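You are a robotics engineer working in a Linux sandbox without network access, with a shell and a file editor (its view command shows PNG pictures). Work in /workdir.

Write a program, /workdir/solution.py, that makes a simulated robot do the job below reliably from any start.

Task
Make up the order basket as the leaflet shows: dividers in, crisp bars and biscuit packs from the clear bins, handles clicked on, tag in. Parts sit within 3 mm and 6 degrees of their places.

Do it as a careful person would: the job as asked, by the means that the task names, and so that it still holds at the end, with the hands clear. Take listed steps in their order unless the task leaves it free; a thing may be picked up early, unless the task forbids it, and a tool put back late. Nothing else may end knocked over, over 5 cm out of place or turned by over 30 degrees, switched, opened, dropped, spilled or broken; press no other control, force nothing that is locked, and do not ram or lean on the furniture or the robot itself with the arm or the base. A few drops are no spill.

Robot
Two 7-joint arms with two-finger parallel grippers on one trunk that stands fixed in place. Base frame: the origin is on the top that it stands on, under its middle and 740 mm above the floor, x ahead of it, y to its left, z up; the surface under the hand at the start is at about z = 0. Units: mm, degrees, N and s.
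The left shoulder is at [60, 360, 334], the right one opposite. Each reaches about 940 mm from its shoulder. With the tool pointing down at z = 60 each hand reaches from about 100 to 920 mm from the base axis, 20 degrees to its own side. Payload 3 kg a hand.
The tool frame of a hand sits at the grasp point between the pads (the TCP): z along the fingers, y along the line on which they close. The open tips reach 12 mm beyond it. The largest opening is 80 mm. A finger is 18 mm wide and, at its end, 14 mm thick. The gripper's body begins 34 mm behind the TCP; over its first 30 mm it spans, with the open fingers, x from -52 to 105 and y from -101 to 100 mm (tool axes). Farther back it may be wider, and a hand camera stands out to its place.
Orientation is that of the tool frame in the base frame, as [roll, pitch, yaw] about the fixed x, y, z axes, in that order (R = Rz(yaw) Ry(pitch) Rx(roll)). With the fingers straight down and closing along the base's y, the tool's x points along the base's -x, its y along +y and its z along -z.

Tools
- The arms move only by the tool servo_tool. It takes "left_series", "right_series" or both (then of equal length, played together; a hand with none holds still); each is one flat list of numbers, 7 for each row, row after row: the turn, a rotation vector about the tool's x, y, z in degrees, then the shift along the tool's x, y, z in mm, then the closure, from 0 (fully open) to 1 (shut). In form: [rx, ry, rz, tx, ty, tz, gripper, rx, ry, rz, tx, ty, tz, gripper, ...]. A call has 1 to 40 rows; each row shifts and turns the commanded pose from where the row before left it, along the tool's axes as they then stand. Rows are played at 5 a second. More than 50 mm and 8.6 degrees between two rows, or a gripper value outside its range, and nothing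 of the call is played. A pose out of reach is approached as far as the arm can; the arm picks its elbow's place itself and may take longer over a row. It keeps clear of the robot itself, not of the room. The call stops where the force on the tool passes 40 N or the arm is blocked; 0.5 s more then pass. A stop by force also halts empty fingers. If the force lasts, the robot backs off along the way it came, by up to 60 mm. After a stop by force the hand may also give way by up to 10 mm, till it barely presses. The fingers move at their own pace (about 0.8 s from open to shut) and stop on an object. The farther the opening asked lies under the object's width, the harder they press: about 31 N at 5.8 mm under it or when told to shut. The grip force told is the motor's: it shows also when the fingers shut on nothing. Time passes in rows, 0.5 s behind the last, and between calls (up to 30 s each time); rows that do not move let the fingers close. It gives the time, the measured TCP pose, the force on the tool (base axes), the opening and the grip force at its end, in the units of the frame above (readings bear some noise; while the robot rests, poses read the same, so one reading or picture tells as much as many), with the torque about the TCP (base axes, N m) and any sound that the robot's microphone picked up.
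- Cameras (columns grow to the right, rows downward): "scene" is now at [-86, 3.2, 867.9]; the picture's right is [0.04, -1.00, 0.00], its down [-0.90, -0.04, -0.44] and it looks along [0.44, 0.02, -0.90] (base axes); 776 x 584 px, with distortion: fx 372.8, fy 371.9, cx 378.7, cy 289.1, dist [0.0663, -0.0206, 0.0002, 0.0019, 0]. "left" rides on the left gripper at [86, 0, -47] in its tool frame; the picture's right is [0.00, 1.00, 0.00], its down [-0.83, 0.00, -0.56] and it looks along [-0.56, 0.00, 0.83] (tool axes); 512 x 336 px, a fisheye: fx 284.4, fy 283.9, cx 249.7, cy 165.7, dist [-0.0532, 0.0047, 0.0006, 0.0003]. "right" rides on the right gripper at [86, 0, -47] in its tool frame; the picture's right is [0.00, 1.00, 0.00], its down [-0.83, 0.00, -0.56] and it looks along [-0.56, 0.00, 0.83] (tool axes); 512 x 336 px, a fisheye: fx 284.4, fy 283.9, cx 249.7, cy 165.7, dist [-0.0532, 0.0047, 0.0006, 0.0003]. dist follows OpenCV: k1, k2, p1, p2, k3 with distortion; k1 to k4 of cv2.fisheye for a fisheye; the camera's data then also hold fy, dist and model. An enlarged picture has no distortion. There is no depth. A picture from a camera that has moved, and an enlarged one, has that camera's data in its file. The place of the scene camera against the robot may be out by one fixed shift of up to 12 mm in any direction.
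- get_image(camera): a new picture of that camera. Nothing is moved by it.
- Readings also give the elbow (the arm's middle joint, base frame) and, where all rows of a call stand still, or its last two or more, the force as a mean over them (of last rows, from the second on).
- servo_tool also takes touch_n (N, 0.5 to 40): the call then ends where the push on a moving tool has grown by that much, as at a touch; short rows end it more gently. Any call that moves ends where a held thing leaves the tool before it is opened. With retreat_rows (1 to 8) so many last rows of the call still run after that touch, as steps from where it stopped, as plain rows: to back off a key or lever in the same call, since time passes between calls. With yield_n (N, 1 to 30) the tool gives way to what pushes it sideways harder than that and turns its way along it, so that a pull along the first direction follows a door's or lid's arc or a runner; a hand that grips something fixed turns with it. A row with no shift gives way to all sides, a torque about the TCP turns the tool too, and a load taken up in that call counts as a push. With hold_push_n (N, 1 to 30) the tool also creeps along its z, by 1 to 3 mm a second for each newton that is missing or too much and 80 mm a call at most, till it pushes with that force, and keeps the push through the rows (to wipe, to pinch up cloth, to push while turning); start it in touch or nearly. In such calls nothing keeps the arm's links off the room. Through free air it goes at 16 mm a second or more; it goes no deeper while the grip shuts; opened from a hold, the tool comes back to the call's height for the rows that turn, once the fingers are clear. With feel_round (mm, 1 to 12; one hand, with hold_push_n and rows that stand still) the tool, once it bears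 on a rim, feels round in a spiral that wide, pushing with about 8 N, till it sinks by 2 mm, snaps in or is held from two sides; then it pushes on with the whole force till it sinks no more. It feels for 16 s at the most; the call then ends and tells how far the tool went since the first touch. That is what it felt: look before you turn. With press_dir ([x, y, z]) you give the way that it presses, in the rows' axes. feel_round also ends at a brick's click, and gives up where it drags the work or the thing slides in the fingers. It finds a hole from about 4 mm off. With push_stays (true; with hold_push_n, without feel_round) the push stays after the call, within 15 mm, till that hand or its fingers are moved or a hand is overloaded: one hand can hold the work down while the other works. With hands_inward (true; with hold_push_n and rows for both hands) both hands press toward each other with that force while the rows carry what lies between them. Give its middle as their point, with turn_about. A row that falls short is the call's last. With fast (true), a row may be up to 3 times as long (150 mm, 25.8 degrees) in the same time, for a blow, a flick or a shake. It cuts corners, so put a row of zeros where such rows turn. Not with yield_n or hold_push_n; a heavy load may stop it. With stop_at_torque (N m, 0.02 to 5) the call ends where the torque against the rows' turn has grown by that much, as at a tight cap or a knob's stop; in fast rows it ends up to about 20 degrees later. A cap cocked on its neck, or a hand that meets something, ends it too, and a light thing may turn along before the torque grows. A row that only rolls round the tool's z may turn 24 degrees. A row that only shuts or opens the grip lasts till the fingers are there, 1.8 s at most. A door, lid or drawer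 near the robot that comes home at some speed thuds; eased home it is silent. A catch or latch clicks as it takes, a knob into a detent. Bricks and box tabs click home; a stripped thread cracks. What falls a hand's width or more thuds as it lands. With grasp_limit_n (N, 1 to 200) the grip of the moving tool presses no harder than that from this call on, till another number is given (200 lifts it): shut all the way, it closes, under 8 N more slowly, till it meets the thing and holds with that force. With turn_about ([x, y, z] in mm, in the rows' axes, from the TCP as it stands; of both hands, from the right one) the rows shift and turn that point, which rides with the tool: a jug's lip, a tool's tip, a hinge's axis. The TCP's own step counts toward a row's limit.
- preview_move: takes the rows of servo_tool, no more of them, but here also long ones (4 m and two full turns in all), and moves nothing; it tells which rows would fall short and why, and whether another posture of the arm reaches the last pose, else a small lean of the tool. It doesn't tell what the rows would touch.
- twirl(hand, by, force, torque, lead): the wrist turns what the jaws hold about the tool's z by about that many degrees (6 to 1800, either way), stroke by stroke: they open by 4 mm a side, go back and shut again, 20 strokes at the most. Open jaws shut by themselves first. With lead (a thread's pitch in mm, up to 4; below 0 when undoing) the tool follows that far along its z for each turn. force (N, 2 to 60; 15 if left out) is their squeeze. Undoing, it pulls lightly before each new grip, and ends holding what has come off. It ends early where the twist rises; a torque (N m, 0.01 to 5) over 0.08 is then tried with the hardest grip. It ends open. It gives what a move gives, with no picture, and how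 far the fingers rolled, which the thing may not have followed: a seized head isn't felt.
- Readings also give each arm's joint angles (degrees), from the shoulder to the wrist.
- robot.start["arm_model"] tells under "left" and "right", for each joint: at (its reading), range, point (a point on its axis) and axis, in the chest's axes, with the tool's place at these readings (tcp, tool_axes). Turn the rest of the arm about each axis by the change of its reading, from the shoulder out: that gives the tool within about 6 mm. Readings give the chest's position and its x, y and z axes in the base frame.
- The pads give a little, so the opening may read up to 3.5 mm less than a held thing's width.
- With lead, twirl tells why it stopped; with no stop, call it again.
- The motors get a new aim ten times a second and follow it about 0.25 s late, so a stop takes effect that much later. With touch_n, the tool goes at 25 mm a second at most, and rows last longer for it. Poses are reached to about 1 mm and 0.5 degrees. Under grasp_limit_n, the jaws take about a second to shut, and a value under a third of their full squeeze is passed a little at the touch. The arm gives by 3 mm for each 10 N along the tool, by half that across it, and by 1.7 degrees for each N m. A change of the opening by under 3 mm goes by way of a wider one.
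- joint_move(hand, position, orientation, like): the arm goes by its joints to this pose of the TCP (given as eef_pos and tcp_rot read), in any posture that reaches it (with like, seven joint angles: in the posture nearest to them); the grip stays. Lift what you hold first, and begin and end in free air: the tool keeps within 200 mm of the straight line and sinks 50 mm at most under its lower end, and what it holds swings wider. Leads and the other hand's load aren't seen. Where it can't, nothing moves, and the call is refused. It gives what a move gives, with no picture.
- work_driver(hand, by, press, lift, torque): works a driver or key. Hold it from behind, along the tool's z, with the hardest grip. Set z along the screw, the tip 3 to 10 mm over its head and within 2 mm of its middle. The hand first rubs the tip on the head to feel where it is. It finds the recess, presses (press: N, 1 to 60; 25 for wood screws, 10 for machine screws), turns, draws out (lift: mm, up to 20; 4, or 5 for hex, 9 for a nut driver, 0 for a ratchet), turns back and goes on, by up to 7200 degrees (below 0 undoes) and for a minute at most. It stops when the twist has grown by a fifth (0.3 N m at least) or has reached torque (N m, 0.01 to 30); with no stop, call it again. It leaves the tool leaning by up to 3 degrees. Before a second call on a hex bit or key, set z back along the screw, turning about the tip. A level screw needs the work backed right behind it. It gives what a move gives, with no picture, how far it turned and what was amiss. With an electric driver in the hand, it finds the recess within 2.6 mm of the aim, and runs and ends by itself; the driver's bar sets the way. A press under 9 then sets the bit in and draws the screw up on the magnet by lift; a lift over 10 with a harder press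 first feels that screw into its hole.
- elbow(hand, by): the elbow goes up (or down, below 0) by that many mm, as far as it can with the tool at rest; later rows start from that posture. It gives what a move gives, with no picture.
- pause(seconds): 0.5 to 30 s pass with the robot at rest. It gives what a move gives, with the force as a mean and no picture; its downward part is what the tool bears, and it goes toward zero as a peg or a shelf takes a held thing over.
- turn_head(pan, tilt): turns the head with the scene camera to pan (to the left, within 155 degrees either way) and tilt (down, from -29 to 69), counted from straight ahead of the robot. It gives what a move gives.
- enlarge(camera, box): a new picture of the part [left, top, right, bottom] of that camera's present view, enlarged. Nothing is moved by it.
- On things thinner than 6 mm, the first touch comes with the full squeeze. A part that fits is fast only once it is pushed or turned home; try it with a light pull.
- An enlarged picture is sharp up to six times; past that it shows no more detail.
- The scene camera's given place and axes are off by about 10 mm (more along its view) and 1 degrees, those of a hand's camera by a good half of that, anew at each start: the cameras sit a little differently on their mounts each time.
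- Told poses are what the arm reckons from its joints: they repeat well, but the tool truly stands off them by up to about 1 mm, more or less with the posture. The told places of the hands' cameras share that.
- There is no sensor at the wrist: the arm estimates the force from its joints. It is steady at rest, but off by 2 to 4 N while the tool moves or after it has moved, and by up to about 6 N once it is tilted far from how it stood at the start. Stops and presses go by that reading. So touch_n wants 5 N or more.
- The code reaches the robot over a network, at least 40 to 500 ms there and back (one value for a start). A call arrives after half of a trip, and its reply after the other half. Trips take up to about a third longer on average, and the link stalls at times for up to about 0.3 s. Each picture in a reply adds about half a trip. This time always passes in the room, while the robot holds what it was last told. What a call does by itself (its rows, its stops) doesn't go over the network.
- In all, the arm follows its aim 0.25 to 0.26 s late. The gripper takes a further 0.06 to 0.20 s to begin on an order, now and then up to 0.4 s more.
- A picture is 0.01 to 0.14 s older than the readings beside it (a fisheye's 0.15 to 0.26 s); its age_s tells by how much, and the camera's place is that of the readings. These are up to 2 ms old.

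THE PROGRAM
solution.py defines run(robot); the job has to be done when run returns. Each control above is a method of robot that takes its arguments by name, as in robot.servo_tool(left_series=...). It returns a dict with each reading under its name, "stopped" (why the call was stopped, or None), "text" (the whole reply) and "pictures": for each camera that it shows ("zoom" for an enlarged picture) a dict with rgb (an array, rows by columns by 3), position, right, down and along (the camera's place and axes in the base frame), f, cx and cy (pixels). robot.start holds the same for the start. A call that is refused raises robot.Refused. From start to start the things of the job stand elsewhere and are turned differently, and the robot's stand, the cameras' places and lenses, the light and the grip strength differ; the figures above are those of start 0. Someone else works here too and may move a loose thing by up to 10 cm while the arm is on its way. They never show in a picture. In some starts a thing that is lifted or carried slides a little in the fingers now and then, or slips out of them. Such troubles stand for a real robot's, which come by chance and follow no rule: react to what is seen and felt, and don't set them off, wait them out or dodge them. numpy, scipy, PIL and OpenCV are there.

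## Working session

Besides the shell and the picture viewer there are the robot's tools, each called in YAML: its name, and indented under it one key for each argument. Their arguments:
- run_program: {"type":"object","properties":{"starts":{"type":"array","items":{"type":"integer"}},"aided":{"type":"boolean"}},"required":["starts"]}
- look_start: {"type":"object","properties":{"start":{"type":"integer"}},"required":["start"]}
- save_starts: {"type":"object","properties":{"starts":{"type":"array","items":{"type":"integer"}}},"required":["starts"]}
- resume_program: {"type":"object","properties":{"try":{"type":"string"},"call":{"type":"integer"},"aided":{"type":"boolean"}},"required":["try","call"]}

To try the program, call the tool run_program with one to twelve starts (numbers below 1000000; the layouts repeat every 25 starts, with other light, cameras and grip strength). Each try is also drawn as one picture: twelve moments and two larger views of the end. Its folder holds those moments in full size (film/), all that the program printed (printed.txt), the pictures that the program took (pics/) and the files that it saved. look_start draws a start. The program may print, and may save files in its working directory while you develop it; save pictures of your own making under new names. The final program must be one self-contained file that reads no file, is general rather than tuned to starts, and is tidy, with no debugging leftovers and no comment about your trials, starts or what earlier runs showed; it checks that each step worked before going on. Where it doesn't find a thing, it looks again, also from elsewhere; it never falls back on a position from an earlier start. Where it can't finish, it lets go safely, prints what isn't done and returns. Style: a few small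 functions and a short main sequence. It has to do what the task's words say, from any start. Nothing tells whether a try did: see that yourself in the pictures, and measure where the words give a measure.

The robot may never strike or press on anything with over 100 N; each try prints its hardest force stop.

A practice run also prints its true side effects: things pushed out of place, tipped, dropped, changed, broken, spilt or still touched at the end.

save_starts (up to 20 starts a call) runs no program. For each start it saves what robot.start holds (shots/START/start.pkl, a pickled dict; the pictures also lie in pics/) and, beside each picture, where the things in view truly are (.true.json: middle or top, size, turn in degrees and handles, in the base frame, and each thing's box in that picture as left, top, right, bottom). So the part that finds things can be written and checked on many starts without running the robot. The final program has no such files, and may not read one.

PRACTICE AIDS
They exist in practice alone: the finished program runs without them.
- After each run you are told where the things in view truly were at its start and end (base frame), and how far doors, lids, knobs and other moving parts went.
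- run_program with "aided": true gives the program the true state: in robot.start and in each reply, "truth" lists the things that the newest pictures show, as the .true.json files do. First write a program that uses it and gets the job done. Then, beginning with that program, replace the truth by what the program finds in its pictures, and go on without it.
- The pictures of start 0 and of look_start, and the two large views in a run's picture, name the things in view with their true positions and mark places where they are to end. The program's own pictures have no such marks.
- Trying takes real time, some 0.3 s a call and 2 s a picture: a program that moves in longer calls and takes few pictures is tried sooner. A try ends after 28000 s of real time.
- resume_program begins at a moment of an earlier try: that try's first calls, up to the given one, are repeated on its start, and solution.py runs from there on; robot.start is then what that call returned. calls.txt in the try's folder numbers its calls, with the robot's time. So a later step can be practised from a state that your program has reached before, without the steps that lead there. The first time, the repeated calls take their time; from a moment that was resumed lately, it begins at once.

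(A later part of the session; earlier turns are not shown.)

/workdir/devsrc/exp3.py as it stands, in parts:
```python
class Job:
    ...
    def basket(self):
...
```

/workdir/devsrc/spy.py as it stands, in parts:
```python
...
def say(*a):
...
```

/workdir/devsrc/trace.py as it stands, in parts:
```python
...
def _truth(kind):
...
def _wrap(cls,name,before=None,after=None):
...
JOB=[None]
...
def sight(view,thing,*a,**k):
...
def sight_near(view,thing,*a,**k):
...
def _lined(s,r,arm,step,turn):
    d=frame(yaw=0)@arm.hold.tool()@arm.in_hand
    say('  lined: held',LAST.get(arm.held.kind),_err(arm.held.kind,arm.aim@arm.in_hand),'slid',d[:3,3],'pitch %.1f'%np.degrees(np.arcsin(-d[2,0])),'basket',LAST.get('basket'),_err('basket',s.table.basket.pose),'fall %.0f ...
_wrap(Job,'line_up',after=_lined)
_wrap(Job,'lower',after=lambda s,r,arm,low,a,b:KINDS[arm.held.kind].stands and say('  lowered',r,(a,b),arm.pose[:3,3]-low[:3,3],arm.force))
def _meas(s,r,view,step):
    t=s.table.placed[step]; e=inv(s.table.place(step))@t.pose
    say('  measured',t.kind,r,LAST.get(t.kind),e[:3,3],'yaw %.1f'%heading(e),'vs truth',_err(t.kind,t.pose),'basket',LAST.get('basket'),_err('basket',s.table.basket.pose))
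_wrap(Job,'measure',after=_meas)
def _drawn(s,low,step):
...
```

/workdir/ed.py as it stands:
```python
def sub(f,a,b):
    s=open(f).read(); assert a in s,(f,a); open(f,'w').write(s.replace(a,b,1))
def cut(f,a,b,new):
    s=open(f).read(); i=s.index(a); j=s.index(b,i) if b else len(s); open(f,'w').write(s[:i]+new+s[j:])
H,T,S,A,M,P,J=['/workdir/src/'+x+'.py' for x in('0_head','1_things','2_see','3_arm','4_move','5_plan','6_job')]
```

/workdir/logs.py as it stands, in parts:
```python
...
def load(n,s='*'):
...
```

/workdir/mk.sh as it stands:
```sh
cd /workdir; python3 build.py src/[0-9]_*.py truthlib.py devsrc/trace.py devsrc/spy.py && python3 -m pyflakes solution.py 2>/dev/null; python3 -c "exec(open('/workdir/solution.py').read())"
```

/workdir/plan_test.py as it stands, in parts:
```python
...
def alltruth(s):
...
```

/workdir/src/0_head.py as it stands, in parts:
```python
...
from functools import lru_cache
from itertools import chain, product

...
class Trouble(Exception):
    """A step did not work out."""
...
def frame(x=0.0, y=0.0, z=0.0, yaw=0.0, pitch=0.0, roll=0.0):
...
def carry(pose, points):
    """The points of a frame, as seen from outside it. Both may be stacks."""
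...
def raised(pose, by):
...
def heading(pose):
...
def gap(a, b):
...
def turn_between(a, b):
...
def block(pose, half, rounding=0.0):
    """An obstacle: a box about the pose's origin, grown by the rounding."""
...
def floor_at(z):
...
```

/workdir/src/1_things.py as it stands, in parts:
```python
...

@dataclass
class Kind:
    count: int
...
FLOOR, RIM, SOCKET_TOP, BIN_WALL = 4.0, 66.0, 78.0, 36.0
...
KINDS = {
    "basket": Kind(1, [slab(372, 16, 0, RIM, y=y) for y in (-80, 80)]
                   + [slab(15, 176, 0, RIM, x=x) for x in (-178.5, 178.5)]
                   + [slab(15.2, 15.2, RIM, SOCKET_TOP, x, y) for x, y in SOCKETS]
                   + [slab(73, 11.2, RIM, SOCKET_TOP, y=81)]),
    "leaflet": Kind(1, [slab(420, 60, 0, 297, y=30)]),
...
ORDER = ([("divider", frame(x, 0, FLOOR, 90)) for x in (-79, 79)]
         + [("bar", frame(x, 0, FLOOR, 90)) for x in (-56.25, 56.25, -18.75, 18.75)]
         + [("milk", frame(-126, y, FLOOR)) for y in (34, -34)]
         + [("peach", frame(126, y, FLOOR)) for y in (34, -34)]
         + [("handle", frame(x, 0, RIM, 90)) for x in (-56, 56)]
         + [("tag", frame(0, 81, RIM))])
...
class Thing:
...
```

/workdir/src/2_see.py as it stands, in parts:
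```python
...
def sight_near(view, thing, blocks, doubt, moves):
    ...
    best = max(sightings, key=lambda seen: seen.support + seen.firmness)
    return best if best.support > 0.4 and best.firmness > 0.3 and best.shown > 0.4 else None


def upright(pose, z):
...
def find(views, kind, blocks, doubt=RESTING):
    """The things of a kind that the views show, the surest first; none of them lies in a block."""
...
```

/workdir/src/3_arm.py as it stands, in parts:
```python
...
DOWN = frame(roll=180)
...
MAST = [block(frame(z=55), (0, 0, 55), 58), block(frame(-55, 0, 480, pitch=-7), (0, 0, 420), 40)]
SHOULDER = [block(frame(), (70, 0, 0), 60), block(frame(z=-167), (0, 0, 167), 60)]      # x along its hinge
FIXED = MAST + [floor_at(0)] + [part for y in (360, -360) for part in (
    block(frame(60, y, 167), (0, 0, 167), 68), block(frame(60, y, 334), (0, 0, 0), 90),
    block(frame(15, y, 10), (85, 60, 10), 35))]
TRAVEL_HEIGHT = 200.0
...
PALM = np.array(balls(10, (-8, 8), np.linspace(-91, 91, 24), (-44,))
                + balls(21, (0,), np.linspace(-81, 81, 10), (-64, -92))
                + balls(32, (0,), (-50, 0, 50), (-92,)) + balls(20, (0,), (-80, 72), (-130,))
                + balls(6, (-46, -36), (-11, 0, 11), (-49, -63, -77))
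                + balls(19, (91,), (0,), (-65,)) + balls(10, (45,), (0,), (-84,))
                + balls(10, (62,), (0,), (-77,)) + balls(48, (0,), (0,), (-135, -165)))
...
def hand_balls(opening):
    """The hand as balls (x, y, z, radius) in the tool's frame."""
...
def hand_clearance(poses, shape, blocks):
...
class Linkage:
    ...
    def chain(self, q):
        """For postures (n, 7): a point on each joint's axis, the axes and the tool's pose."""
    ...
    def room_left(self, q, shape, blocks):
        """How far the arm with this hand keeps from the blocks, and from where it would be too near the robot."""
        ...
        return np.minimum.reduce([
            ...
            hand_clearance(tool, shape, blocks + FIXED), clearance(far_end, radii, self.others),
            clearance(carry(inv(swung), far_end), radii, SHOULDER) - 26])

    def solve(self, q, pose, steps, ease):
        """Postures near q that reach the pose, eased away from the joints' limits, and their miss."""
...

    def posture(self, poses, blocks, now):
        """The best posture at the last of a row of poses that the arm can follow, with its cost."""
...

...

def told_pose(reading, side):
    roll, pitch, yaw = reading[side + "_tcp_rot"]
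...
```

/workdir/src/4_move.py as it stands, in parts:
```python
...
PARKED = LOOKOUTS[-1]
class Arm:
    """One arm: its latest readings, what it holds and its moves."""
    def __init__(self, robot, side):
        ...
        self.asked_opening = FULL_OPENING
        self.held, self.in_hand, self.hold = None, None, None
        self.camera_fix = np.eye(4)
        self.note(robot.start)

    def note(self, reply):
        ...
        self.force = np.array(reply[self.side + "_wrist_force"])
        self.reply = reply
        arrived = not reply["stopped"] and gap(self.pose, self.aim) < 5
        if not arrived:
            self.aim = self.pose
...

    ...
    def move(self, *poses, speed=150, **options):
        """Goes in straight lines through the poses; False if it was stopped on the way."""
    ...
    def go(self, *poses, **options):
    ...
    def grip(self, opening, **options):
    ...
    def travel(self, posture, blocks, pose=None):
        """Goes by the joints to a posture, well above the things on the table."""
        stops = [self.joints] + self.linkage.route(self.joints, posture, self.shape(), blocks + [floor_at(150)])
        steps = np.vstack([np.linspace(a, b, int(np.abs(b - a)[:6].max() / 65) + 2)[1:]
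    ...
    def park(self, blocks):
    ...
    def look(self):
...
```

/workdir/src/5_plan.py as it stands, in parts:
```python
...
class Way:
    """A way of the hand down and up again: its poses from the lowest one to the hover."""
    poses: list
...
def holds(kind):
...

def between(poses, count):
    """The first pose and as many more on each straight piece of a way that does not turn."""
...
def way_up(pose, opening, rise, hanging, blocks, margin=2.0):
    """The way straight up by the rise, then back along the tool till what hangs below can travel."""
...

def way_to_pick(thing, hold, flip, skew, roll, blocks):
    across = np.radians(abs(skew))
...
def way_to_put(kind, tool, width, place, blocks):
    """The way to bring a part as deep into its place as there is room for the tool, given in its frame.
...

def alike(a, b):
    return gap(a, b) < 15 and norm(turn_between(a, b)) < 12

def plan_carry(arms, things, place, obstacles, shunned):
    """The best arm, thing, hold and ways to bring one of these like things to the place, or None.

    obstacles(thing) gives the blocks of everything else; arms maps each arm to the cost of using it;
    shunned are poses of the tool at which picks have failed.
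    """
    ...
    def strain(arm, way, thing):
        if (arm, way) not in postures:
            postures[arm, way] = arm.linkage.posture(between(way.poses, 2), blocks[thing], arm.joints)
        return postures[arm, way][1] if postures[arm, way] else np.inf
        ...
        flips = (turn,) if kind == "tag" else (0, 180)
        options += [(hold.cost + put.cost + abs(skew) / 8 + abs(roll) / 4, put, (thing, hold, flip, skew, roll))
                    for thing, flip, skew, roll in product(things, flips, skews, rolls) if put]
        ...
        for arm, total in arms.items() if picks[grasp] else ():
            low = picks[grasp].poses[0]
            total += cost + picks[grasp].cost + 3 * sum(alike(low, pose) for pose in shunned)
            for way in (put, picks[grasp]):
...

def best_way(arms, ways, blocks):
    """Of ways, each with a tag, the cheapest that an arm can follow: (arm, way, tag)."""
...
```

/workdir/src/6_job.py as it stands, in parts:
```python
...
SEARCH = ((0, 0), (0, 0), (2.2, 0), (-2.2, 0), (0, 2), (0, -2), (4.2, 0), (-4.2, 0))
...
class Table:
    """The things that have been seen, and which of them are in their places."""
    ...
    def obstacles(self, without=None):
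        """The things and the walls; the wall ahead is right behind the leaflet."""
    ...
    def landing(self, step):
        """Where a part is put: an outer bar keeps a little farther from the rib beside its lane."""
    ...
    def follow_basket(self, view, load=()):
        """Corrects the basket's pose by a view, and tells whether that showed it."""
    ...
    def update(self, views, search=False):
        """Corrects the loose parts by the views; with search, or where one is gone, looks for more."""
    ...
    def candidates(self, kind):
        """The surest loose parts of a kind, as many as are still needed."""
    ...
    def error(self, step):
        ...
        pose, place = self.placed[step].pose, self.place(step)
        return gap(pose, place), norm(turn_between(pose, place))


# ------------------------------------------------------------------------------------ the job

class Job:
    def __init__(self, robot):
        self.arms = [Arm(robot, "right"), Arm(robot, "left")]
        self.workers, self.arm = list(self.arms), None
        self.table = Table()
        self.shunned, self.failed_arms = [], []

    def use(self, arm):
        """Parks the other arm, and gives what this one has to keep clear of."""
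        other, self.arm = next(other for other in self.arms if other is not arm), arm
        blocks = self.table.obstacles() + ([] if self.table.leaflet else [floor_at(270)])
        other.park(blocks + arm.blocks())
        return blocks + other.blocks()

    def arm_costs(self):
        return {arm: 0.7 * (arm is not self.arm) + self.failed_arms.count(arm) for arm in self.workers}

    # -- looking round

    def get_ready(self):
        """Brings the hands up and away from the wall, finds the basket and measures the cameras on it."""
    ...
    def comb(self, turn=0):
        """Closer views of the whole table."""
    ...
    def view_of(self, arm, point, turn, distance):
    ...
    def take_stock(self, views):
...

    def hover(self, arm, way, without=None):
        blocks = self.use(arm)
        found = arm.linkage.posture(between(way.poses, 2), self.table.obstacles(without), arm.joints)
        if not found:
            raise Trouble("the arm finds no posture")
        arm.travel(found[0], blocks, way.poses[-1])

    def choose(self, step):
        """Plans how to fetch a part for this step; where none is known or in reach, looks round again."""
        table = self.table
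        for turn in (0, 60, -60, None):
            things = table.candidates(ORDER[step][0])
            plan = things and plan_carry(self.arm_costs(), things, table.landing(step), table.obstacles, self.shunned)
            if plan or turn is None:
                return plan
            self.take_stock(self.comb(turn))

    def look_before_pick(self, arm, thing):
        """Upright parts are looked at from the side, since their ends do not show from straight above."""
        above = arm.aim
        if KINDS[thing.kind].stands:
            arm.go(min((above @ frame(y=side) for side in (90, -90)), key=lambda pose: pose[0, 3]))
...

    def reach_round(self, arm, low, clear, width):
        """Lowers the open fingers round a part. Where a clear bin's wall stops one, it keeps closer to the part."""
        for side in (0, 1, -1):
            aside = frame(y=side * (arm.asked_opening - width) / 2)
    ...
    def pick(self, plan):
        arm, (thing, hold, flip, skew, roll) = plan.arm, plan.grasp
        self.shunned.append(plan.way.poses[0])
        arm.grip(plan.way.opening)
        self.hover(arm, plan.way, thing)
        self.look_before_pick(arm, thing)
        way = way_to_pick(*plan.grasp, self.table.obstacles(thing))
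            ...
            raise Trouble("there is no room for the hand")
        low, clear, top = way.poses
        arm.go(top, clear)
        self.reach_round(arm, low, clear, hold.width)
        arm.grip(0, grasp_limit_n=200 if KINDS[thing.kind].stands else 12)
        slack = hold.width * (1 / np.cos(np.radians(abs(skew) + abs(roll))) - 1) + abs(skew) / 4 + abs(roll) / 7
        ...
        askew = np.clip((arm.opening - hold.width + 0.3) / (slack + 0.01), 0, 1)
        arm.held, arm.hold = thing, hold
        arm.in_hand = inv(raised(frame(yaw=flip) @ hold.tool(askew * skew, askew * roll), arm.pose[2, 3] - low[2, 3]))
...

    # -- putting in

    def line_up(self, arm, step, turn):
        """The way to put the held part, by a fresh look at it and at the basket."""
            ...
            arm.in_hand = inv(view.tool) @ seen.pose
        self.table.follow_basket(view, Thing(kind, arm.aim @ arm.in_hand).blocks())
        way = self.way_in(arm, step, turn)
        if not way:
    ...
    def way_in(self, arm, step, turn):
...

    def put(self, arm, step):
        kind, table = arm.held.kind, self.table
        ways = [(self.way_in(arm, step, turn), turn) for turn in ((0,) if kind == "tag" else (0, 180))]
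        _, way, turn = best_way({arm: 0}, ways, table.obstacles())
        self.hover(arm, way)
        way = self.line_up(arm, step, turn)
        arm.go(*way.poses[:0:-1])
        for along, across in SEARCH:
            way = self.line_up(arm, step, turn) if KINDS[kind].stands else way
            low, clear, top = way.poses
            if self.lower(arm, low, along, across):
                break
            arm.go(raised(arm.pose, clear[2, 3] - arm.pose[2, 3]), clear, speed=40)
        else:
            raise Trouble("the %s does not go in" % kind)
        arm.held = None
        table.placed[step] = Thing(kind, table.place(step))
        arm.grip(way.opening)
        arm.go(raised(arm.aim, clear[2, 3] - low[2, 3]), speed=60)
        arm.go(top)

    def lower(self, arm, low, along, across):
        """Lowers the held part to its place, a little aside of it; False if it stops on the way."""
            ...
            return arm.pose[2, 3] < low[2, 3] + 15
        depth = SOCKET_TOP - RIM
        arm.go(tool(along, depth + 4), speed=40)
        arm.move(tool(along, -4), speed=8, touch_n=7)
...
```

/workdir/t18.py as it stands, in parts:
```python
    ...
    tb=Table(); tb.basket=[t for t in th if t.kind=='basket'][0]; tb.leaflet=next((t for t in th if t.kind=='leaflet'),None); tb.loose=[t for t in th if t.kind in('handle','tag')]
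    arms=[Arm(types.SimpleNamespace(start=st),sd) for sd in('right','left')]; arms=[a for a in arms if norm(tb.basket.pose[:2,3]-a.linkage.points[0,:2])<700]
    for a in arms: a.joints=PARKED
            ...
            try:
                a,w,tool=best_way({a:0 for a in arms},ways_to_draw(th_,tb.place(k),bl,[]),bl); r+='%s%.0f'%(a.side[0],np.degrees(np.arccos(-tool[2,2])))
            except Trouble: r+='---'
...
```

```bash
cd /workdir && cat > e3.py <<'EOF'
from ed import *
sub(A,'''SHOULDER = [block(frame(), (70, 0, 0), 60), block(frame(z=-167), (0, 0, 167), 60)]      # x along its hinge''',
'''SHOULDER = [block(frame(), (70, 0, 0), 86), block(frame(z=-167), (0, 0, 167), 86)]      # x along its hinge''')
sub(A,'''radii, SHOULDER) - 26])''','''radii, SHOULDER)])''')
cut(A,'''    def posture(''','''def told_pose''','''    def posture(self, poses, blocks, now, spare=0):
        """The best posture at the end of a row of poses that the arm can follow: (posture, cost, pose) or None.

        The last poses, as many as are spare, may be left out at a cost.
        """
        q, strain, best = np.vstack([now, self.seeds]), 0.0, None
        for index, pose in enumerate(poses):
            if norm(pose[:3, 3] - 207 * pose[:3, 2] - self.points[0]) > 795:
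                break
            before, left_out = q, len(poses) - 1 - index
            q, miss = self.solve(q, pose, 9 if index else 32, 0.15 if index else 0.5)
            margin = np.minimum(q - self.low, self.high - q).min(1)
            strain = np.maximum(strain, np.maximum(0, 12 - margin) / 4 + np.maximum(0, 50 - q[:, 3]) / 15)
            good = (miss < 1.5) & (margin > 2.5) & (q[:, 5] < 125) & (q[:, 3] > 32)
            good &= (np.abs(q - before).max(1) < 40) | (index == 0)
            if good.any():
                good[good] = self.room_left(q[good], PALM[-2:], blocks) > 8
            q, strain = q[good], strain[good]
            if not len(q):
                break
            cost = strain + np.abs(q - self.easy) @ [0.5, 0, 2, 0, 4, 0, 0.5] / 400 + 1.5 * left_out
            choice = np.argmin(cost + np.abs(q - now).max(1) / 200)
            if left_out <= spare and (not best or cost[choice] < best[1]):
                best = q[choice], cost[choice], pose
        return best

    def route(self, start, goal, shape, blocks):
        """Postures that lead from start to goal in clear straight moves of the joints, high over the table."""
        ends = np.array([start, goal])
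        tools = self.chain(ends)[2]
        blocks = blocks + [floor_at(min(150, (carry(tools, shape[:, :3])[..., 2] - shape[:, 3]).min() - 25))]
        at_ends = self.room_left(ends, shape, blocks)

        def clear(*stops):
            line = np.vstack([np.linspace(a, b, 4 + int(np.abs(b - a).max() / 5)) for a, b in zip(stops, stops[1:])])
            away = norm(self.chain(line)[2][:, None, :3, 3] - tools[:, :3, 3], axis=2)
            return np.all(self.room_left(line, shape, blocks) > (at_ends - 4 + away / 8).min(1).clip(None, 20))

        def lifted(q, by):
            return self.solve(q[None], raised(self.chain(q[None])[2][0], by), 15, 0.2)[0][0]

        ways = [[]] + [[lifted((start + goal) / 2, by)] for by in (80, 160, 260)]
        ways += [[lifted(start, by), lifted(goal, by)] for by in (80, 180)]
        rng = np.random.default_rng(0)
        for spread in np.linspace(5, 40, 200):
            shift = rng.normal(0, spread, 7) - [0, spread / 2, 0, spread, 0, 0, 0]
            ways.append([np.clip(start + t * (goal - start) + shift, self.low + 6, self.high - 6)
                         for t in ((0.2, 0.8), (0, 1))[len(ways) % 2]])
        for way in ways:
            if at_ends[1] > -2 and clear(start, *way, goal):
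                return way + [goal]
        raise Trouble("no clear way for the arm")


''')
sub(M,'''        """Goes by the joints to a posture, well above the things on the table."""
        stops = [self.joints] + self.linkage.route(self.joints, posture, self.shape(), blocks + [floor_at(150)])''',
'''        """Goes by the joints to a posture."""
        stops = [self.joints] + self.linkage.route(self.joints, posture, self.shape(), blocks)''')
sub(M,'''        self.held, self.in_hand, self.hold = None, None, None
''','''        self.held, self.in_hand, self.hold = None, None, None
        self.way_back, self.failed_puts = None, 0
''')
sub(M,'''        self.reply = reply
''','''        self.reply = reply
        self.clicks += any(sound in (reply.get("heard") or "") for sound in ("snap", "click"))
''')
sub(M,'''        self.camera_fix = np.eye(4)
''','''        self.camera_fix, self.clicks = np.eye(4), 0
''')
cut(P,'''    """A way of the hand down''','''@dataclass
class Plan''','''    """A way of the hand down and up again."""
    low: np.ndarray
    clear: np.ndarray           # straight above low
    top: np.ndarray
    opening: float
    cost: float

    def poses(self):
        return [self.low, (self.low + self.clear) / 2, *np.linspace(self.clear, self.top, 4)]

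    def hover(self, arm, blocks):
        """The posture, its cost and the pose at which an arm begins the way; near its shoulder that lies lower."""
        return arm.linkage.posture(self.poses(), blocks, arm.joints, spare=2)

    def shunned_cost(self, shunned):
        """shunned are poses of the tool at which something has failed."""
        return 3 * sum(gap(self.low, pose) < 15 and norm(turn_between(self.low, pose)) < 12 for pose in shunned)


''')
cut(P,'''def between(''','''def way_to_pick''','''def way_up(low, opening, rise, hanging, blocks, margin=2.0):
    """The way straight up by the rise, then back along the tool till what hangs below can travel."""
    clear, shape = raised(low, rise), hand_balls(opening)
    top = clear @ frame(z=max(TRAVEL_HEIGHT + hanging - clear[2, 3], 20) / clear[2, 2])
    if hand_clearance(low, shape, blocks + FIXED) > margin:
        poses = np.vstack([np.linspace(low, clear, 4), np.linspace(clear, top, 6)[1:]])
        room = hand_clearance(poses, shape, blocks + FIXED).min()
        if room > margin:
            return Way(low, clear, top, opening, max(0, 7 - room) / 3)


''')
cut(P,'''def alike(''','''def plan_carry''','')
sub(P,'''arms maps each arm to the cost of using it;
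    shunned are poses of the tool at which picks have failed.''','''arms maps each arm to the cost of using it.''')
sub(P,'''arm.linkage.posture(between(way.poses, 2), blocks[thing], arm.joints)''','''way.hover(arm, blocks[thing])''')
sub(P,'''        options += [(hold.cost + put.cost + abs(skew) / 8 + abs(roll) / 4, put, (thing, hold, flip, skew, roll))''',
'''        cost = put and hold.cost + put.cost + put.shunned_cost(shunned)
        options += [(cost + abs(skew) / 8 + abs(roll) / 4, put, (thing, hold, flip, skew, roll))''')
sub(P,'''            low = picks[grasp].poses[0]
            total += cost + picks[grasp].cost + 3 * sum(alike(low, pose) for pose in shunned)''','''            total += cost + picks[grasp].cost + picks[grasp].shunned_cost(shunned)''')
cut(P,'''def best_way(''','','''def best_way(arms, ways, blocks, shunned):
    """Of ways, each with a tag, the cheapest that an arm can follow: (arm, way, tag)."""
    best, least = None, np.inf
    ways = [(way.cost + way.shunned_cost(shunned), way, tag) for way, tag in ways if way]
    for (cost, way, tag), (arm, arm_cost) in product(sorted(ways, key=lambda entry: entry[0]), arms.items()):
        found = cost + arm_cost < least - (1.5 if len(ways) > 2 else 0) and way.hover(arm, blocks)
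        if found and cost + arm_cost + found[1] < least:
            best, least = (arm, way, tag), cost + arm_cost + found[1]
    if not best:
        raise Trouble("the hand finds no way to the place")
    return best


def ways_to_draw(thing, place, blocks):
    """Ways to set the shut fingertips on a part in the basket, each with the tool's pose on the part."""
    top = 2 * KINDS[thing.kind].solids[0][0][2]
    spots = product((0, 17, -17, 34, -34) if thing.kind == "bar" else (0, 7, -7), (0, 4, -4, 8, -8))
    for (along, aside), yaw, pitch in product(spots, range(0, 360, 30), (0, 10, 20, 30, 40)):
        tool = frame(along, aside, top, yaw) @ DOWN @ frame(pitch=pitch) @ frame(9 * bool(pitch), 0, -12)
        rooms = hand_clearance([thing.pose @ tool, place @ tool], hand_balls(0), blocks)
        way = rooms.min() > 1 and way_up(thing.pose @ tool, 0, 25, top, blocks, margin=1)
        if way:
            way.cost += pitch / 15 + abs(aside) / 8 + max(0, 7 - rooms[1]) / 5 - gap(way.low, place @ tool) / 3
            yield way, tool
''')

# ---- job
sub(J,'''        return gap(pose, place), norm(turn_between(pose, place))
''','''        return gap(pose, place), norm(turn_between(pose, place))

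    def is_off(self, step, slack):
        shift, turn = self.error(step)
        return not KINDS[ORDER[step][0]].stands and (shift > 1.8 + slack or turn > 3.5 + 2 * slack)

    def measure(self, view, step, search=False):
        """Corrects a placed part's pose by a view, and tells whether that showed it well."""
        thing = self.placed[step]
        covers = self.covers(thing)
        if KINDS[thing.kind].stands:
            seen = sight(view, thing, covers, (2, 2, 2, 2, 1, 1))
            return seen.support > 0.55 and seen.shown > 0.3
        moves = [frame(x) for x in (9, -9, 18, -18)] + [frame(0, 7), frame(0, -7), frame(yaw=15), frame(yaw=-15)]
        for other in find([view], thing.kind, covers) if search else ():
            moves += [inv(thing.pose) @ upright(other.pose, FLOOR)] * bool(gap(other.pose, self.place(step)) < 60)
        seen = sight_near(view, thing, covers, (8, 8, 0.5, 8, 0.3, 0.3), moves)
        if seen:
            thing.pose = seen.pose @ frame(yaw=180 * (norm(turn_between(seen.pose, self.place(step))) > 90))
        return bool(seen)
''')
sub(S,'''best.shown > 0.4 else None''','''best.shown > 0.7 else None''')
sub(J,'''        self.shunned, self.failed_arms = [], []
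''','''        self.shunned, self.failed_arms = [], []
        self.done = set()
''')
cut(J,'''    def arm_costs(''','''    # -- looking round''','''    def costs_of(self, arms):
        return {arm: 0.7 * (arm is not self.arm) + self.failed_arms.count(arm) + (arm not in self.workers)
                for arm in arms}

''')
cut(J,'''    def hover(''','''    def look_before_pick''','''    def hover(self, arm, way, without=None):
        """Brings an arm to the beginning of a way, and gives that pose."""
        blocks = self.use(arm)
        found = way.hover(arm, self.table.obstacles(without))
        if not found:
            raise Trouble("the arm finds no posture")
        arm.travel(found[0], blocks, found[2])
        return found[2]

    def choose(self, step, attempt):
        """Plans how to fetch a part for this step; where none is known or in reach, looks round again."""
        table, kind = self.table, ORDER[step][0]
        things = table.candidates(kind)
        plan = things and plan_carry(self.costs_of(self.workers), things, table.landing(step), table.obstacles,
                                     self.shunned)
        if not plan:
            self.take_stock(self.comb((0, 60, -60)[attempt % 3]))
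            raise Trouble("no %s was found within reach" % kind)
        return plan

''')
sub(J,'''    def reach_round(self, arm, low, clear, width):
        """Lowers the open fingers round a part. Where a clear bin's wall stops one, it keeps closer to the part."""
''','''    def reach_round(self, arm, way, width):
        """Lowers the open fingers round a part. Where a clear bin's wall stops one, it keeps closer to the part."""
        low, clear = way.low, way.clear
''')
sub(J,'''        self.shunned.append(plan.way.poses[0])
        arm.grip(plan.way.opening)
        self.hover(arm, plan.way, thing)
''','''        self.shunned.append(plan.way.low)
        arm.grip(plan.way.opening)
        above = self.hover(arm, plan.way, thing)
''')
sub(J,'''        low, clear, top = way.poses
        arm.go(top, clear)
        self.reach_round(arm, low, clear, hold.width)
''','''        arm.go(way.clear)
        self.reach_round(arm, way, hold.width)
''')
cut(J,'''        arm.held, arm.hold = thing, hold''','''    # -- putting in''','''        arm.held, arm.hold, arm.way_back, arm.failed_puts = thing, hold, way, 0
        deeper = way.low[2, 3] - arm.pose[2, 3]
        arm.in_hand = inv(raised(frame(yaw=flip) @ hold.tool(askew * skew, askew * roll), -deeper))
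        arm.go(raised(arm.aim, 35), speed=60)
        arm.go(above)

    def put_back(self, arm):
        """Sets the held part down where it was taken from."""
        way = arm.way_back
        above = self.hover(arm, way)
        arm.go(way.clear, speed=80)
        arm.move(raised(way.low, -2), speed=12, touch_n=9)
        self.table.loose.append(arm.held)
        self.let_go(arm, way, above)

    def let_go(self, arm, way, above):
        arm.held = None
        arm.grip(way.opening)
        arm.go(raised(arm.aim, way.clear[2, 3] - way.low[2, 3]), speed=60)
        arm.go(above)

''')
sub(J,'''        self.table.follow_basket(view, Thing(kind, arm.aim @ arm.in_hand).blocks())
        way =''','''        before = self.table.place(step)
        self.table.follow_basket(view, Thing(kind, arm.aim @ arm.in_hand).blocks())
        if gap(before, self.table.place(step)) > 15:
            raise Trouble("the basket has been moved")
        way =''')
cut(J,'''    def put(self''','''    def lower(''','''    def put(self, arm, step):
        kind, table = arm.held.kind, self.table
        arm.failed_puts += 1
        ways = [(self.way_in(arm, step, turn), turn) for turn in ((0,) if kind == "tag" else (0, 180))]
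        _, way, turn = best_way({arm: 0}, ways, table.obstacles(), self.shunned)
        self.shunned.append(way.low)
        above = self.hover(arm, way)
        way = self.line_up(arm, step, turn)
        arm.go(way.clear)
        for along, across in SEARCH if KINDS[kind].stands else SEARCH[:1]:
            way = self.line_up(arm, step, turn) if KINDS[kind].stands else way
            if self.lower(arm, way.low, along, across):
                self.shunned.pop()
                table.placed[step] = Thing(kind, table.place(step))
                return self.let_go(arm, way, above)
            arm.go(raised(arm.pose, way.clear[2, 3] - arm.pose[2, 3]), way.clear, speed=40)
        raise Trouble("the %s does not go in" % kind)

''')
cut(J,'''        depth = SOCKET_TOP - RIM
''','','''        depth, clicks = SOCKET_TOP - RIM, arm.clicks
        if arm.move(tool(along, depth + 4), speed=25, touch_n=7):
            arm.move(tool(along, -4), speed=8, touch_n=7)
        for force in (16, 28) if kind == "handle" and arm.pose[2, 3] < low[2, 3] + depth - 4 else ():
            arm.move(raised(arm.aim, -12), speed=10, touch_n=force)
            if arm.clicks > clicks:
                return True
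        return arm.clicks > clicks or arm.pose[2, 3] < low[2, 3] + depth / 2

    # -- checking

    def views_of(self, point, turns):
        arm = self.arm if self.arm in self.workers else self.workers[0]
        return filter(None, (self.view_of(arm, point, turn, 310) for turn in turns))

    def locate(self, step):
        """Measures a placed part, from where the hand is or from other sides. One that lies elsewhere is loose again."""
        table, kind, views = self.table, ORDER[step][0], []
        at_once = [self.arm.look()] if self.arm in self.workers else []
        for view in chain(at_once, self.views_of(table.place(step)[:3, 3], (0, 90, -90, 45, -45))):
            views.append(view)
            if table.follow_basket(view) and table.measure(view, step, search=len(views) > 1):
                return
        unseen, needed = table.placed.pop(step), len(table.candidates(kind))
        table.update(views, search=True)
        if len(table.candidates(kind)) <= needed:
            table.placed[step] = unseen
        raise Trouble("the %s is not in its place" % kind)

    def draw(self, step):
        """Draws a bar or pack to its place, with the shut fingertips on its top; gives the pose it began at."""
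        table, thing = self.table, self.table.placed[step]
        blocks, place = table.obstacles(thing), table.place(step)
        arm, way, tool = best_way(self.costs_of(self.arms), ways_to_draw(thing, place, blocks), blocks, self.shunned)
        self.shunned.append(way.low)
        arm.grip(0, grasp_limit_n=200)
        above = self.hover(arm, way, thing)
        arm.go(way.clear)
        arm.move(raised(way.low, -6), speed=15, touch_n=6)
        lag = (place - thing.pose)[:2, 3] * 0.8 / max(gap(place, thing.pose), 2)
        goal = frame(*lag, arm.pose[2, 3] - 1.5 - (place @ tool)[2, 3]) @ place @ tool
        arm.move(raised(arm.pose, -1.5), goal, speed=10, touch_n=18)
        thing.pose = place
        arm.move(raised(arm.pose, 25), speed=50)
        arm.move(above)
        return self.shunned.pop()

    def settle(self, step):
        """Checks a part, and draws a bar or pack that lies askew to its place."""
        before, drawn_at = np.inf, None
        for attempt in range(5):
            self.locate(step)
            if not self.table.is_off(step, 0.4 + attempt / 6):
                return
            error = np.dot(self.table.error(step), (1, 0.5))
            if error > 0.6 * before:
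                self.shunned.append(drawn_at)
            before, drawn_at = error, self.draw(step)
        raise Trouble("the %s stays askew" % ORDER[step][0])

    def inspect(self, steps):
        """Measures bars or packs that lie together from two sides, and gives those that are off."""
        table, offsets = self.table, {step: [] for step in steps}
        middle = np.mean([table.place(step)[:3, 3] for step in steps], axis=0)
        for view in self.views_of(middle + [0, 0, 30], (90, -90, 0, 45, -45)):
            for step in steps if table.follow_basket(view) else ():
                if table.measure(view, step):
                    offset = inv(table.place(step)) @ table.placed[step].pose
                    offsets[step].append([*offset[:2, 3], 0, heading(offset)])
            if min(map(len, offsets.values())) >= 2:
                break
        for step in filter(offsets.get, steps):
            table.placed[step].pose = table.place(step) @ frame(*np.median(offsets[step], axis=0))
        return offsets

    # -- steps and troubles

    def recover(self, trouble, step):
        """Brings the working hand up; it keeps what it still holds."""
        print("Step %d: %s" % (step + 1, trouble))
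        arm = self.arm
        self.failed_arms.append(arm)
        if arm.held and arm.opening < max(arm.hold.width - 6, 1.5):
            if norm((arm.pose - self.table.place(step))[:2, 3]) < 70:
                self.table.placed[step] = Thing(arm.held.kind, self.table.place(step))
            else:
                self.table.loose.append(arm.held)
            arm.held = None
        arm.move(raised(arm.pose, max(TRAVEL_HEIGHT + 80 * bool(arm.held) + 25 - arm.pose[2, 3], 1)), speed=100)

    def complete(self, step):
        """Does a step, with fresh tries after troubles; tells whether its part is in the basket."""
        self.failed_arms, unsettled = [], 0
        for attempt in range(10):
            try:
                if self.arm.held and self.arm.failed_puts >= 2:
                    self.put_back(self.arm)
                if step not in self.table.placed:
                    if not self.arm.held:
                        self.pick(self.choose(step, attempt))
                    self.put(self.arm, step)
                self.settle(step)
                self.done.add(step)
                break
            except Trouble as trouble:
                self.recover(trouble, step)
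                unsettled += step in self.table.placed
                if unsettled >= 3:
                    break
        return step in self.table.placed

    def refine(self, steps):
        """Draws those of these bars or packs that a closer inspection finds off their places."""
        for attempt in range(4):
            seen = [step for step, offsets in self.inspect(steps).items() if offsets]
            off = [step for step in seen if self.table.is_off(step, attempt / 5)]
            self.done = (self.done | {*seen}) - {step for step in off if self.table.is_off(step, 1.2)}
            if not off or attempt == 3:
                return
            for step in off:
                try:
                    self.draw(step)
                except Trouble as trouble:
                    self.recover(trouble, step)

    def make_up(self):
        for kind, steps in groupby(range(len(ORDER)), key=lambda step: ORDER[step][0]):
            steps = list(steps)
            if not all(self.complete(step) for step in steps):
                return
            if not KINDS[kind].stands:
                self.refine(steps)

    def leave(self):
        """Sets down what is still held and takes the hands away."""
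        if self.arm.held:
            self.put_back(self.arm)
        self.arm.park(self.use(self.arm))


def run(robot):
    job = Job(robot)
    try:
        job.get_ready()
        job.make_up()
        job.leave()
    except Trouble as trouble:
        print("Stopped:", trouble)
    left = [kind for step, (kind, _) in enumerate(ORDER) if step not in job.done]
    print("Not done: " + ", ".join(left) if left else "The basket is made up.")
''')
sub(H,'chain, product','chain, groupby, product')
D='devsrc/trace.py'
s=open(D).read().replace('r.poses[0]','r.low')
s=s.replace("""def _meas(s,r,view,step):
    t=s.table.placed[step]; e=inv(s.table.place(step))@t.pose""","""def _meas(s,r,view,step,search=False):
    s=JOB[0]; t=s.table.placed[step]; e=inv(s.table.place(step))@t.pose""").replace("_wrap(Job,'measure',","_wrap(Table,'measure',")
s+='''
def _rel(step):
    T=JOB[0].table; kind=ORDER[step][0]; B=_truth('basket'); P=_truth(kind)
    if not B or not P: return ''
    b=B[0][0].pose
    if norm(turn_between(b,T.basket.pose))>90: b=b@frame(yaw=180)
    pl=b@ORDER[step][1]; th=min(P,key=lambda a:gap(a[0].pose,pl))[0]; e=inv(pl)@th.pose
    return 'true(%.1f %.1f y%.0f)'%(*e[:2,3],(heading(e)+90)%180-90)
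def _insp(s,r,steps):
    for k,v in r.items(): say('  inspected',k,np.array(v)[:,[0,1,3]] if v else None,_rel(k))
_wrap(Job,'inspect',after=_insp)
_wrap(Job,'put_back',lambda s,arm:say('PUT BACK'))
_wrap(Job,'hover',after=lambda s,r,arm,way,*a:gap(r,way.top)>5 and say('  low hover',r[2,3],arm.joints.round()))
'''
open(D,'w').write(s)
for f in ('plan_test.py','t18.py'):
    s=open(f).read().replace('ways_to_draw(th_,tb.place(k),bl,[]),bl)','ways_to_draw(th_,tb.place(k),bl),bl,[])'); open(f,'w').write(s)
sub('t18.py',"best_way({a:0 for a in arms}","best_way({a:norm(tb.basket.pose[:2,3]-a.linkage.points[0,:2])>700 for a in arms}")
sub('t18.py',"; arms=[a for a in arms if norm(tb.basket.pose[:2,3]-a.linkage.points[0,:2])<700]","")
EOF
python3 e3.py; sh mk.sh; export OMP_NUM_THREADS=1 OPENBLAS_NUM_THREADS=1; echo 11 13 15 16 23 3 | xargs -P 2 -n 1 python3 t18.py; for s in 15 13; do python3 plan_test.py $s | tr -s ' ' & done; wait
```

```text
11 [ 323. -288.] 2 l0l0 l0l0 l0l0 l0l0 r0r0 l0l0 r10r20 r10r10 39s
13 [ 269. -394.] 2 l10l10 r0r10 r10r10 r10r0 l0l0 l0l0 r20r20 r10r10 53s
15 [ 270. -545.] 2 r30r30 r0r0 r10r20 r20r20 r20r20 r10--- r0r0 r0r0 38s
16 [ 279. -339.] 2 l0l0 l20l20 l0l0 r30l30 l0l0 l0l0 r20r20 r10r10 53s
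23 [ 325. -295.] 2 l0l0 l0l0 l0l0 l0l0 r0r0 l0l0 r10r10 r20r10 34s
3 [ 322. -380.] 2 l0l0 r0r10 l10l10 r10r20 r0l0 l0l0 r0r0 r20r20 27s
== 15 ['right']
divider [ 457. -686.] r cost 3.4 pick 0.0 hold [ 0. 62.] 30 4 (180, 0, 0) 0.8s
divider [ 420. -418.] r cost 1.1 pick 0.0 hold [ 0. 62.] 0 4 (0, 0, 0) 0.3s
bar [ 286. -149.] r cost 12.0 pick 0.0 hold [-45. 30.] 30 30 (180, 0, 0) 8.0s
bar [292. -92.] r cost 9.4 pick 0.1 hold [-45. 27.] 15 30 (180, 0, 0) 6.0s
bar [372. -39.] r cost 5.1 pick 0.0 hold [20. 32.] 0 30 (180, 0, 0) 7.9s
bar [ 274. -262.] r cost 7.0 pick 0.0 hold [-45. 27.] 15 30 (180, 0, 10) 10.0s
milk [ -2. -626.] r cost 10.0 pick 0.0 hold [ 0. 30.] 30 47 (0, 0, 0) 1.5s
milk NO PLAN [[292.0, -807.0]] 1.9s
peach [ 309. -1010.] r cost 4.2 pick 0.0 hold [ 0. 30.] 0 47 (0, 0, 0) 0.5s
peach [ 305. -902.] r cost 4.7 pick 0.0 hold [ 0. 30.] 0 47 (180, 0, 0) 0.6s
handle [ 454. -186.] r cost 3.2 pick 0.0 hold [16. 87.] 30 10 (180, 0, 0) 0.5s
handle [ 504. -889.] r cost 1.5 pick 0.0 hold [16. 87.] 0 10 (0, 0, 0) 0.3s
tag [ 438. -552.] r cost 1.6 pick 0.4 hold [ 6. 47.] 0 4 (0, 0, 0) 0.3s
== 13 ['right']
divider [ 486. -534.] r cost 3.5 pick 0.0 hold [ 0. 62.] 30 4 (180, 0, 0) 0.5s
divider [ 471. -264.] r cost 3.7 pick 0.0 hold [ 0. 62.] 30 4 (0, 0, 0) 0.5s
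bar [115. -52.] r cost 12.5 pick 0.0 hold [-45. 27.] 30 30 (180, 0, 0) 7.7s
bar [321. -10.] r cost 13.0 pick 0.6 hold [45. 27.] 30 30 (0, 0, 0) 7.6s
bar [320. 47.] r cost 6.7 pick 0.0 hold [45. 27.] 15 30 (0, 0, 0) 8.2s
bar [ 323. -124.] r cost 7.6 pick 0.0 hold [-45. 30.] 30 30 (180, 0, 0) 9.3s
milk [ 326. -662.] r cost 6.4 pick 0.0 hold [ 0. 30.] 15 47 (180, 0, 0) 0.9s
milk [ 538. -751.] r cost 16.9 pick 4.0 hold [ 0. 23.] 30 73 (180, 0, 0) 1.6s
peach [ 338. -854.] r cost 8.2 pick 0.0 hold [ 0. 30.] 30 47 (0, 0, 0) 0.8s
handle [521. -25.] r cost 3.5 pick 0.0 hold [16. 87.] 45 10 (180, 0, 0) 0.7s
handle [ 451. -727.] r cost 3.9 pick 0.0 hold [16. 87.] 45 10 (0, 0, 0) 0.7s
tag [ 479. -399.] r cost 5.4 pick 0.0 hold [ 6. 47.] -15 4 (0, 0, 0) 0.4s
```

```bash
cd /workdir && cat > t26.py <<'EOF'
from plan_test import *
import types
for s,k in ((15,7),(13,7),(13,9),(16,7),(16,9)):
    st=pickle.load(open(f'shots/{s}/start.pkl','rb')); th=[t for t in map(true_thing,alltruth(s)) if t]
    tb=Table(); tb.basket=[t for t in th if t.kind=='basket'][0]; tb.leaflet=next((t for t in th if t.kind=='leaflet'),None); tb.loose=[t for t in th if t.kind in('handle','tag')]
    for j in range(k): tb.placed[j]=Thing(ORDER[j][0],tb.place(j))
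    arm=Arm(types.SimpleNamespace(start=st),'right'); arm.joints=PARKED; bl=tb.obstacles(); print(s,k,tb.place(k)[:3,3],heading(tb.place(k)))
    for roll in (0,15,-15,25,-25):
        o=[]
        for h,turn in product(holds('milk'),(0,180)):
            if h.grip[2,3] not in(30,23): continue
            P=tb.place(k)@frame(z=15,roll=roll)@frame(z=-15,yaw=turn)
            w=way_to_put('milk',h.tool(),h.width,P,bl); f=w and w.hover(arm,bl)
            if f: o.append('w%d p%d t%d: %.1f+%.1f z%d'%(h.width,h.pitch,turn,w.cost,f[1],f[2][2,3]))
        print('  ',roll,' | '.join(o[:7]))
EOF
python3 t26.py
```

```text
15 7 [ 236. -419.    4.] -90.0
   0 w73 p45 t180: 4.7+0.8 z223
   15 
   -15 w47 p45 t180: 3.8+1.7 z227
   25 
   -25 w47 p15 t180: 4.3+2.3 z222 | w47 p30 t0: 4.8+2.9 z221 | w47 p30 t180: 4.8+1.0 z221 | w47 p-15 t0: 4.3+1.6 z222 | w47 p-30 t0: 4.8+1.0 z221
13 7 [ 273.32 -263.56    4.  ] -107.0
   0 w47 p30 t0: 4.0+1.7 z230 | w47 p45 t0: 4.0+0.5 z230 | w47 p-30 t180: 4.0+1.7 z230 | w73 p30 t180: 4.7+1.8 z223 | w73 p45 t180: 4.7+0.2 z223 | w73 p-30 t0: 4.7+1.7 z223
   15 w47 p45 t0: 5.0+1.0 z226 | w73 p15 t180: 4.7+7.4 z148 | w73 p45 t180: 4.8+2.5 z220 | w73 p-15 t0: 4.7+7.5 z148
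   -15 w47 p15 t0: 2.7+1.4 z227 | w47 p30 t0: 3.2+0.4 z227 | w47 p45 t0: 3.8+0.4 z227 | w47 p-15 t180: 2.7+1.6 z227 | w47 p-30 t180: 3.2+1.1 z227
   25 
   -25 w47 p0 t0: 4.0+1.3 z222 | w47 p0 t180: 4.0+1.4 z222 | w47 p15 t0: 4.3+0.2 z222 | w47 p15 t180: 4.3+2.4 z222 | w47 p30 t0: 4.8+0.2 z221 | w47 p30 t180: 4.8+2.8 z221 | w47 p-15 t0: 4.3+2.4 z222
13 9 [ 199.65 -504.55    4.  ] -107.0
   0 w47 p45 t180: 4.0+2.1 z230 | w73 p45 t180: 4.7+0.5 z223
   15 
   -15 w47 p30 t180: 3.2+2.2 z227 | w47 p45 t180: 3.8+0.6 z227 | w47 p-30 t0: 3.2+1.7 z227
   25 
   -25 w47 p0 t0: 4.0+2.6 z222 | w47 p0 t180: 4.0+2.7 z222 | w47 p15 t0: 4.3+2.9 z222 | w47 p15 t180: 4.3+1.6 z222 | w47 p30 t0: 4.8+2.9 z221 | w47 p30 t180: 4.8+0.4 z221 | w47 p-15 t0: 4.3+0.9 z222
16 7 [ 249.42 -211.89    4.  ] -92.0
   0 w47 p30 t0: 4.0+1.6 z230 | w47 p45 t0: 4.0+0.4 z230 | w47 p-30 t180: 4.0+1.5 z230 | w73 p30 t180: 4.7+1.0 z223 | w73 p45 t180: 4.7+0.3 z223 | w73 p-30 t0: 4.7+1.5 z223
   15 w47 p45 t0: 5.0+1.0 z226 | w73 p15 t180: 4.7+7.5 z148 | w73 p45 t180: 4.8+2.2 z220 | w73 p-15 t0: 4.7+7.7 z148
   -15 w47 p15 t0: 2.7+1.7 z227 | w47 p30 t0: 3.2+0.3 z227 | w47 p45 t0: 3.8+0.4 z227 | w47 p-15 t180: 2.7+1.7 z227 | w47 p-30 t180: 3.2+1.2 z227
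   25 
   -25 w47 p0 t0: 4.0+1.1 z222 | w47 p0 t180: 4.0+0.9 z222 | w47 p15 t0: 4.3+0.1 z222 | w47 p15 t180: 4.3+2.1 z222 | w47 p30 t0: 4.8+0.3 z221 | w47 p30 t180: 4.8+2.4 z221 | w47 p-15 t0: 4.3+2.0 z222
16 9 [ 240.62 -463.74    4.  ] -92.0
   0 w47 p45 t180: 4.0+1.9 z230 | w73 p30 t180: 4.7+2.5 z223 | w73 p45 t180: 4.7+0.2 z223 | w73 p-30 t0: 4.7+2.7 z223
   15 
   -15 w47 p30 t180: 3.2+1.9 z227 | w47 p45 t180: 3.8+0.3 z227 | w47 p-30 t0: 3.2+1.5 z227
   25 
   -25 w47 p0 t0: 4.0+1.4 z222 | w47 p0 t180: 4.0+2.3 z222 | w47 p15 t0: 4.3+2.7 z222 | w47 p15 t180: 4.3+1.2 z222 | w47 p30 t0: 4.8+2.7 z221 | w47 p30 t180: 4.8+0.3 z221 | w47 p-15 t0: 4.3+0.9 z222
```

```bash
cd /workdir && cat > e4.py <<'EOF'
from ed import *
cut(P,'''def ways_to_draw(''','','''def ways_to_draw(thing, place, blocks):
    """Ways to set the shut fingertips on a part in the basket, each with the tool's pose on the part."""
    top = 2 * KINDS[thing.kind].solids[0][0][2]
    spots = product((0, 17, -17, 34, -34), (0, 4, -4, 8, -8)) if thing.kind == "bar" else product(
        (0, 8, -8), (0, 7, -7, 14, -14))
    for (along, aside), pitch in product(spots, (0, 10, 20, 30)):
        tools = np.array([frame(along, aside, top, yaw) @ DOWN @ frame(pitch=pitch) @ frame(9 * bool(pitch), 0, -12)
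                          for yaw in range(0, 360, 20)])
        for tool, room in zip(tools, hand_clearance(place @ tools, hand_balls(0), blocks)):
            way = room > 1 and way_up(thing.pose @ tool, 0, 25, top, blocks, margin=1)
            if way:
                way.cost += pitch / 15 + abs(aside) / 8 + max(0, 7 - room) / 5 - gap(way.low, place @ tool) / 3
                yield way, tool
''')
EOF
python3 e4.py; cat > t27.py <<'EOF'
from plan_test import *
import types
s,k=map(int,sys.argv[1:3]); rng=np.random.default_rng(0)
st=pickle.load(open(f'shots/{s}/start.pkl','rb')); th=[t for t in map(true_thing,alltruth(s)) if t]
tb=Table(); tb.basket=[t for t in th if t.kind=='basket'][0]; tb.leaflet=next((t for t in th if t.kind=='leaflet'),None); tb.loose=[t for t in th if t.kind in('handle','tag')]
for j in range(k+1): tb.placed[j]=Thing(ORDER[j][0],tb.place(j))
arms=[Arm(types.SimpleNamespace(start=st),sd) for sd in('right','left')]
for a in arms: a.joints=PARKED
bl=tb.obstacles(tb.placed[k]); t0=time.time(); o=[]
for i in range(8):
    off=rng.uniform(-1,1,3)*[8,10,10] if k>5 else rng.uniform(-1,1,3)*[8,2,2]
    t=Thing(ORDER[k][0],tb.place(k)@frame(*off[:2],0,off[2]))
    try:
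        a,w,tool=best_way({a:0 for a in arms},ways_to_draw(t,tb.place(k),bl),bl,[]); f=w.hover(a,bl); o.append('%s%.0f %.1f z%d'%(a.side[0],np.degrees(np.arccos(-tool[2,2])),f[1],f[2][2,3]))
    except Trouble: o.append('---%s'%off.round())
print(s,k,' | '.join(o),'%.0fs'%(time.time()-t0))
EOF
export OMP_NUM_THREADS=1 OPENBLAS_NUM_THREADS=1; echo 15 7 13 9 16 9 13 3 15 2 | xargs -P 2 -n 2 python3 t27.py
```

```text
15 7 l20 6.4 z125 | l20 3.5 z230 | r10 6.3 z124 | r10 5.6 z124 | r10 7.5 z124 | l20 4.0 z125 | l20 6.1 z125 | r10 6.1 z124 83s
13 9 r10 6.6 z124 | r10 6.2 z124 | r10 5.9 z124 | r10 6.3 z124 | r10 6.3 z124 | r10 5.8 z124 | r10 6.3 z124 | r10 5.9 z124 91s
13 3 r30 2.6 z228 | r0 6.2 z122 | r30 2.8 z228 | r0 6.3 z122 | r30 2.5 z228 | r0 6.3 z122 | r0 6.3 z122 | r0 6.3 z122 20s
15 2 r30 0.3 z228 | r20 1.1 z228 | r30 0.3 z228 | r20 1.2 z228 | r20 1.1 z228 | r20 1.0 z228 | r20 0.9 z228 | r20 1.0 z228 13s
16 9 r10 5.5 z124 | r10 5.9 z124 | r10 5.8 z124 | r10 6.0 z124 | r10 6.0 z124 | r10 6.3 z124 | r10 6.2 z124 | r10 5.7 z124 96s
```

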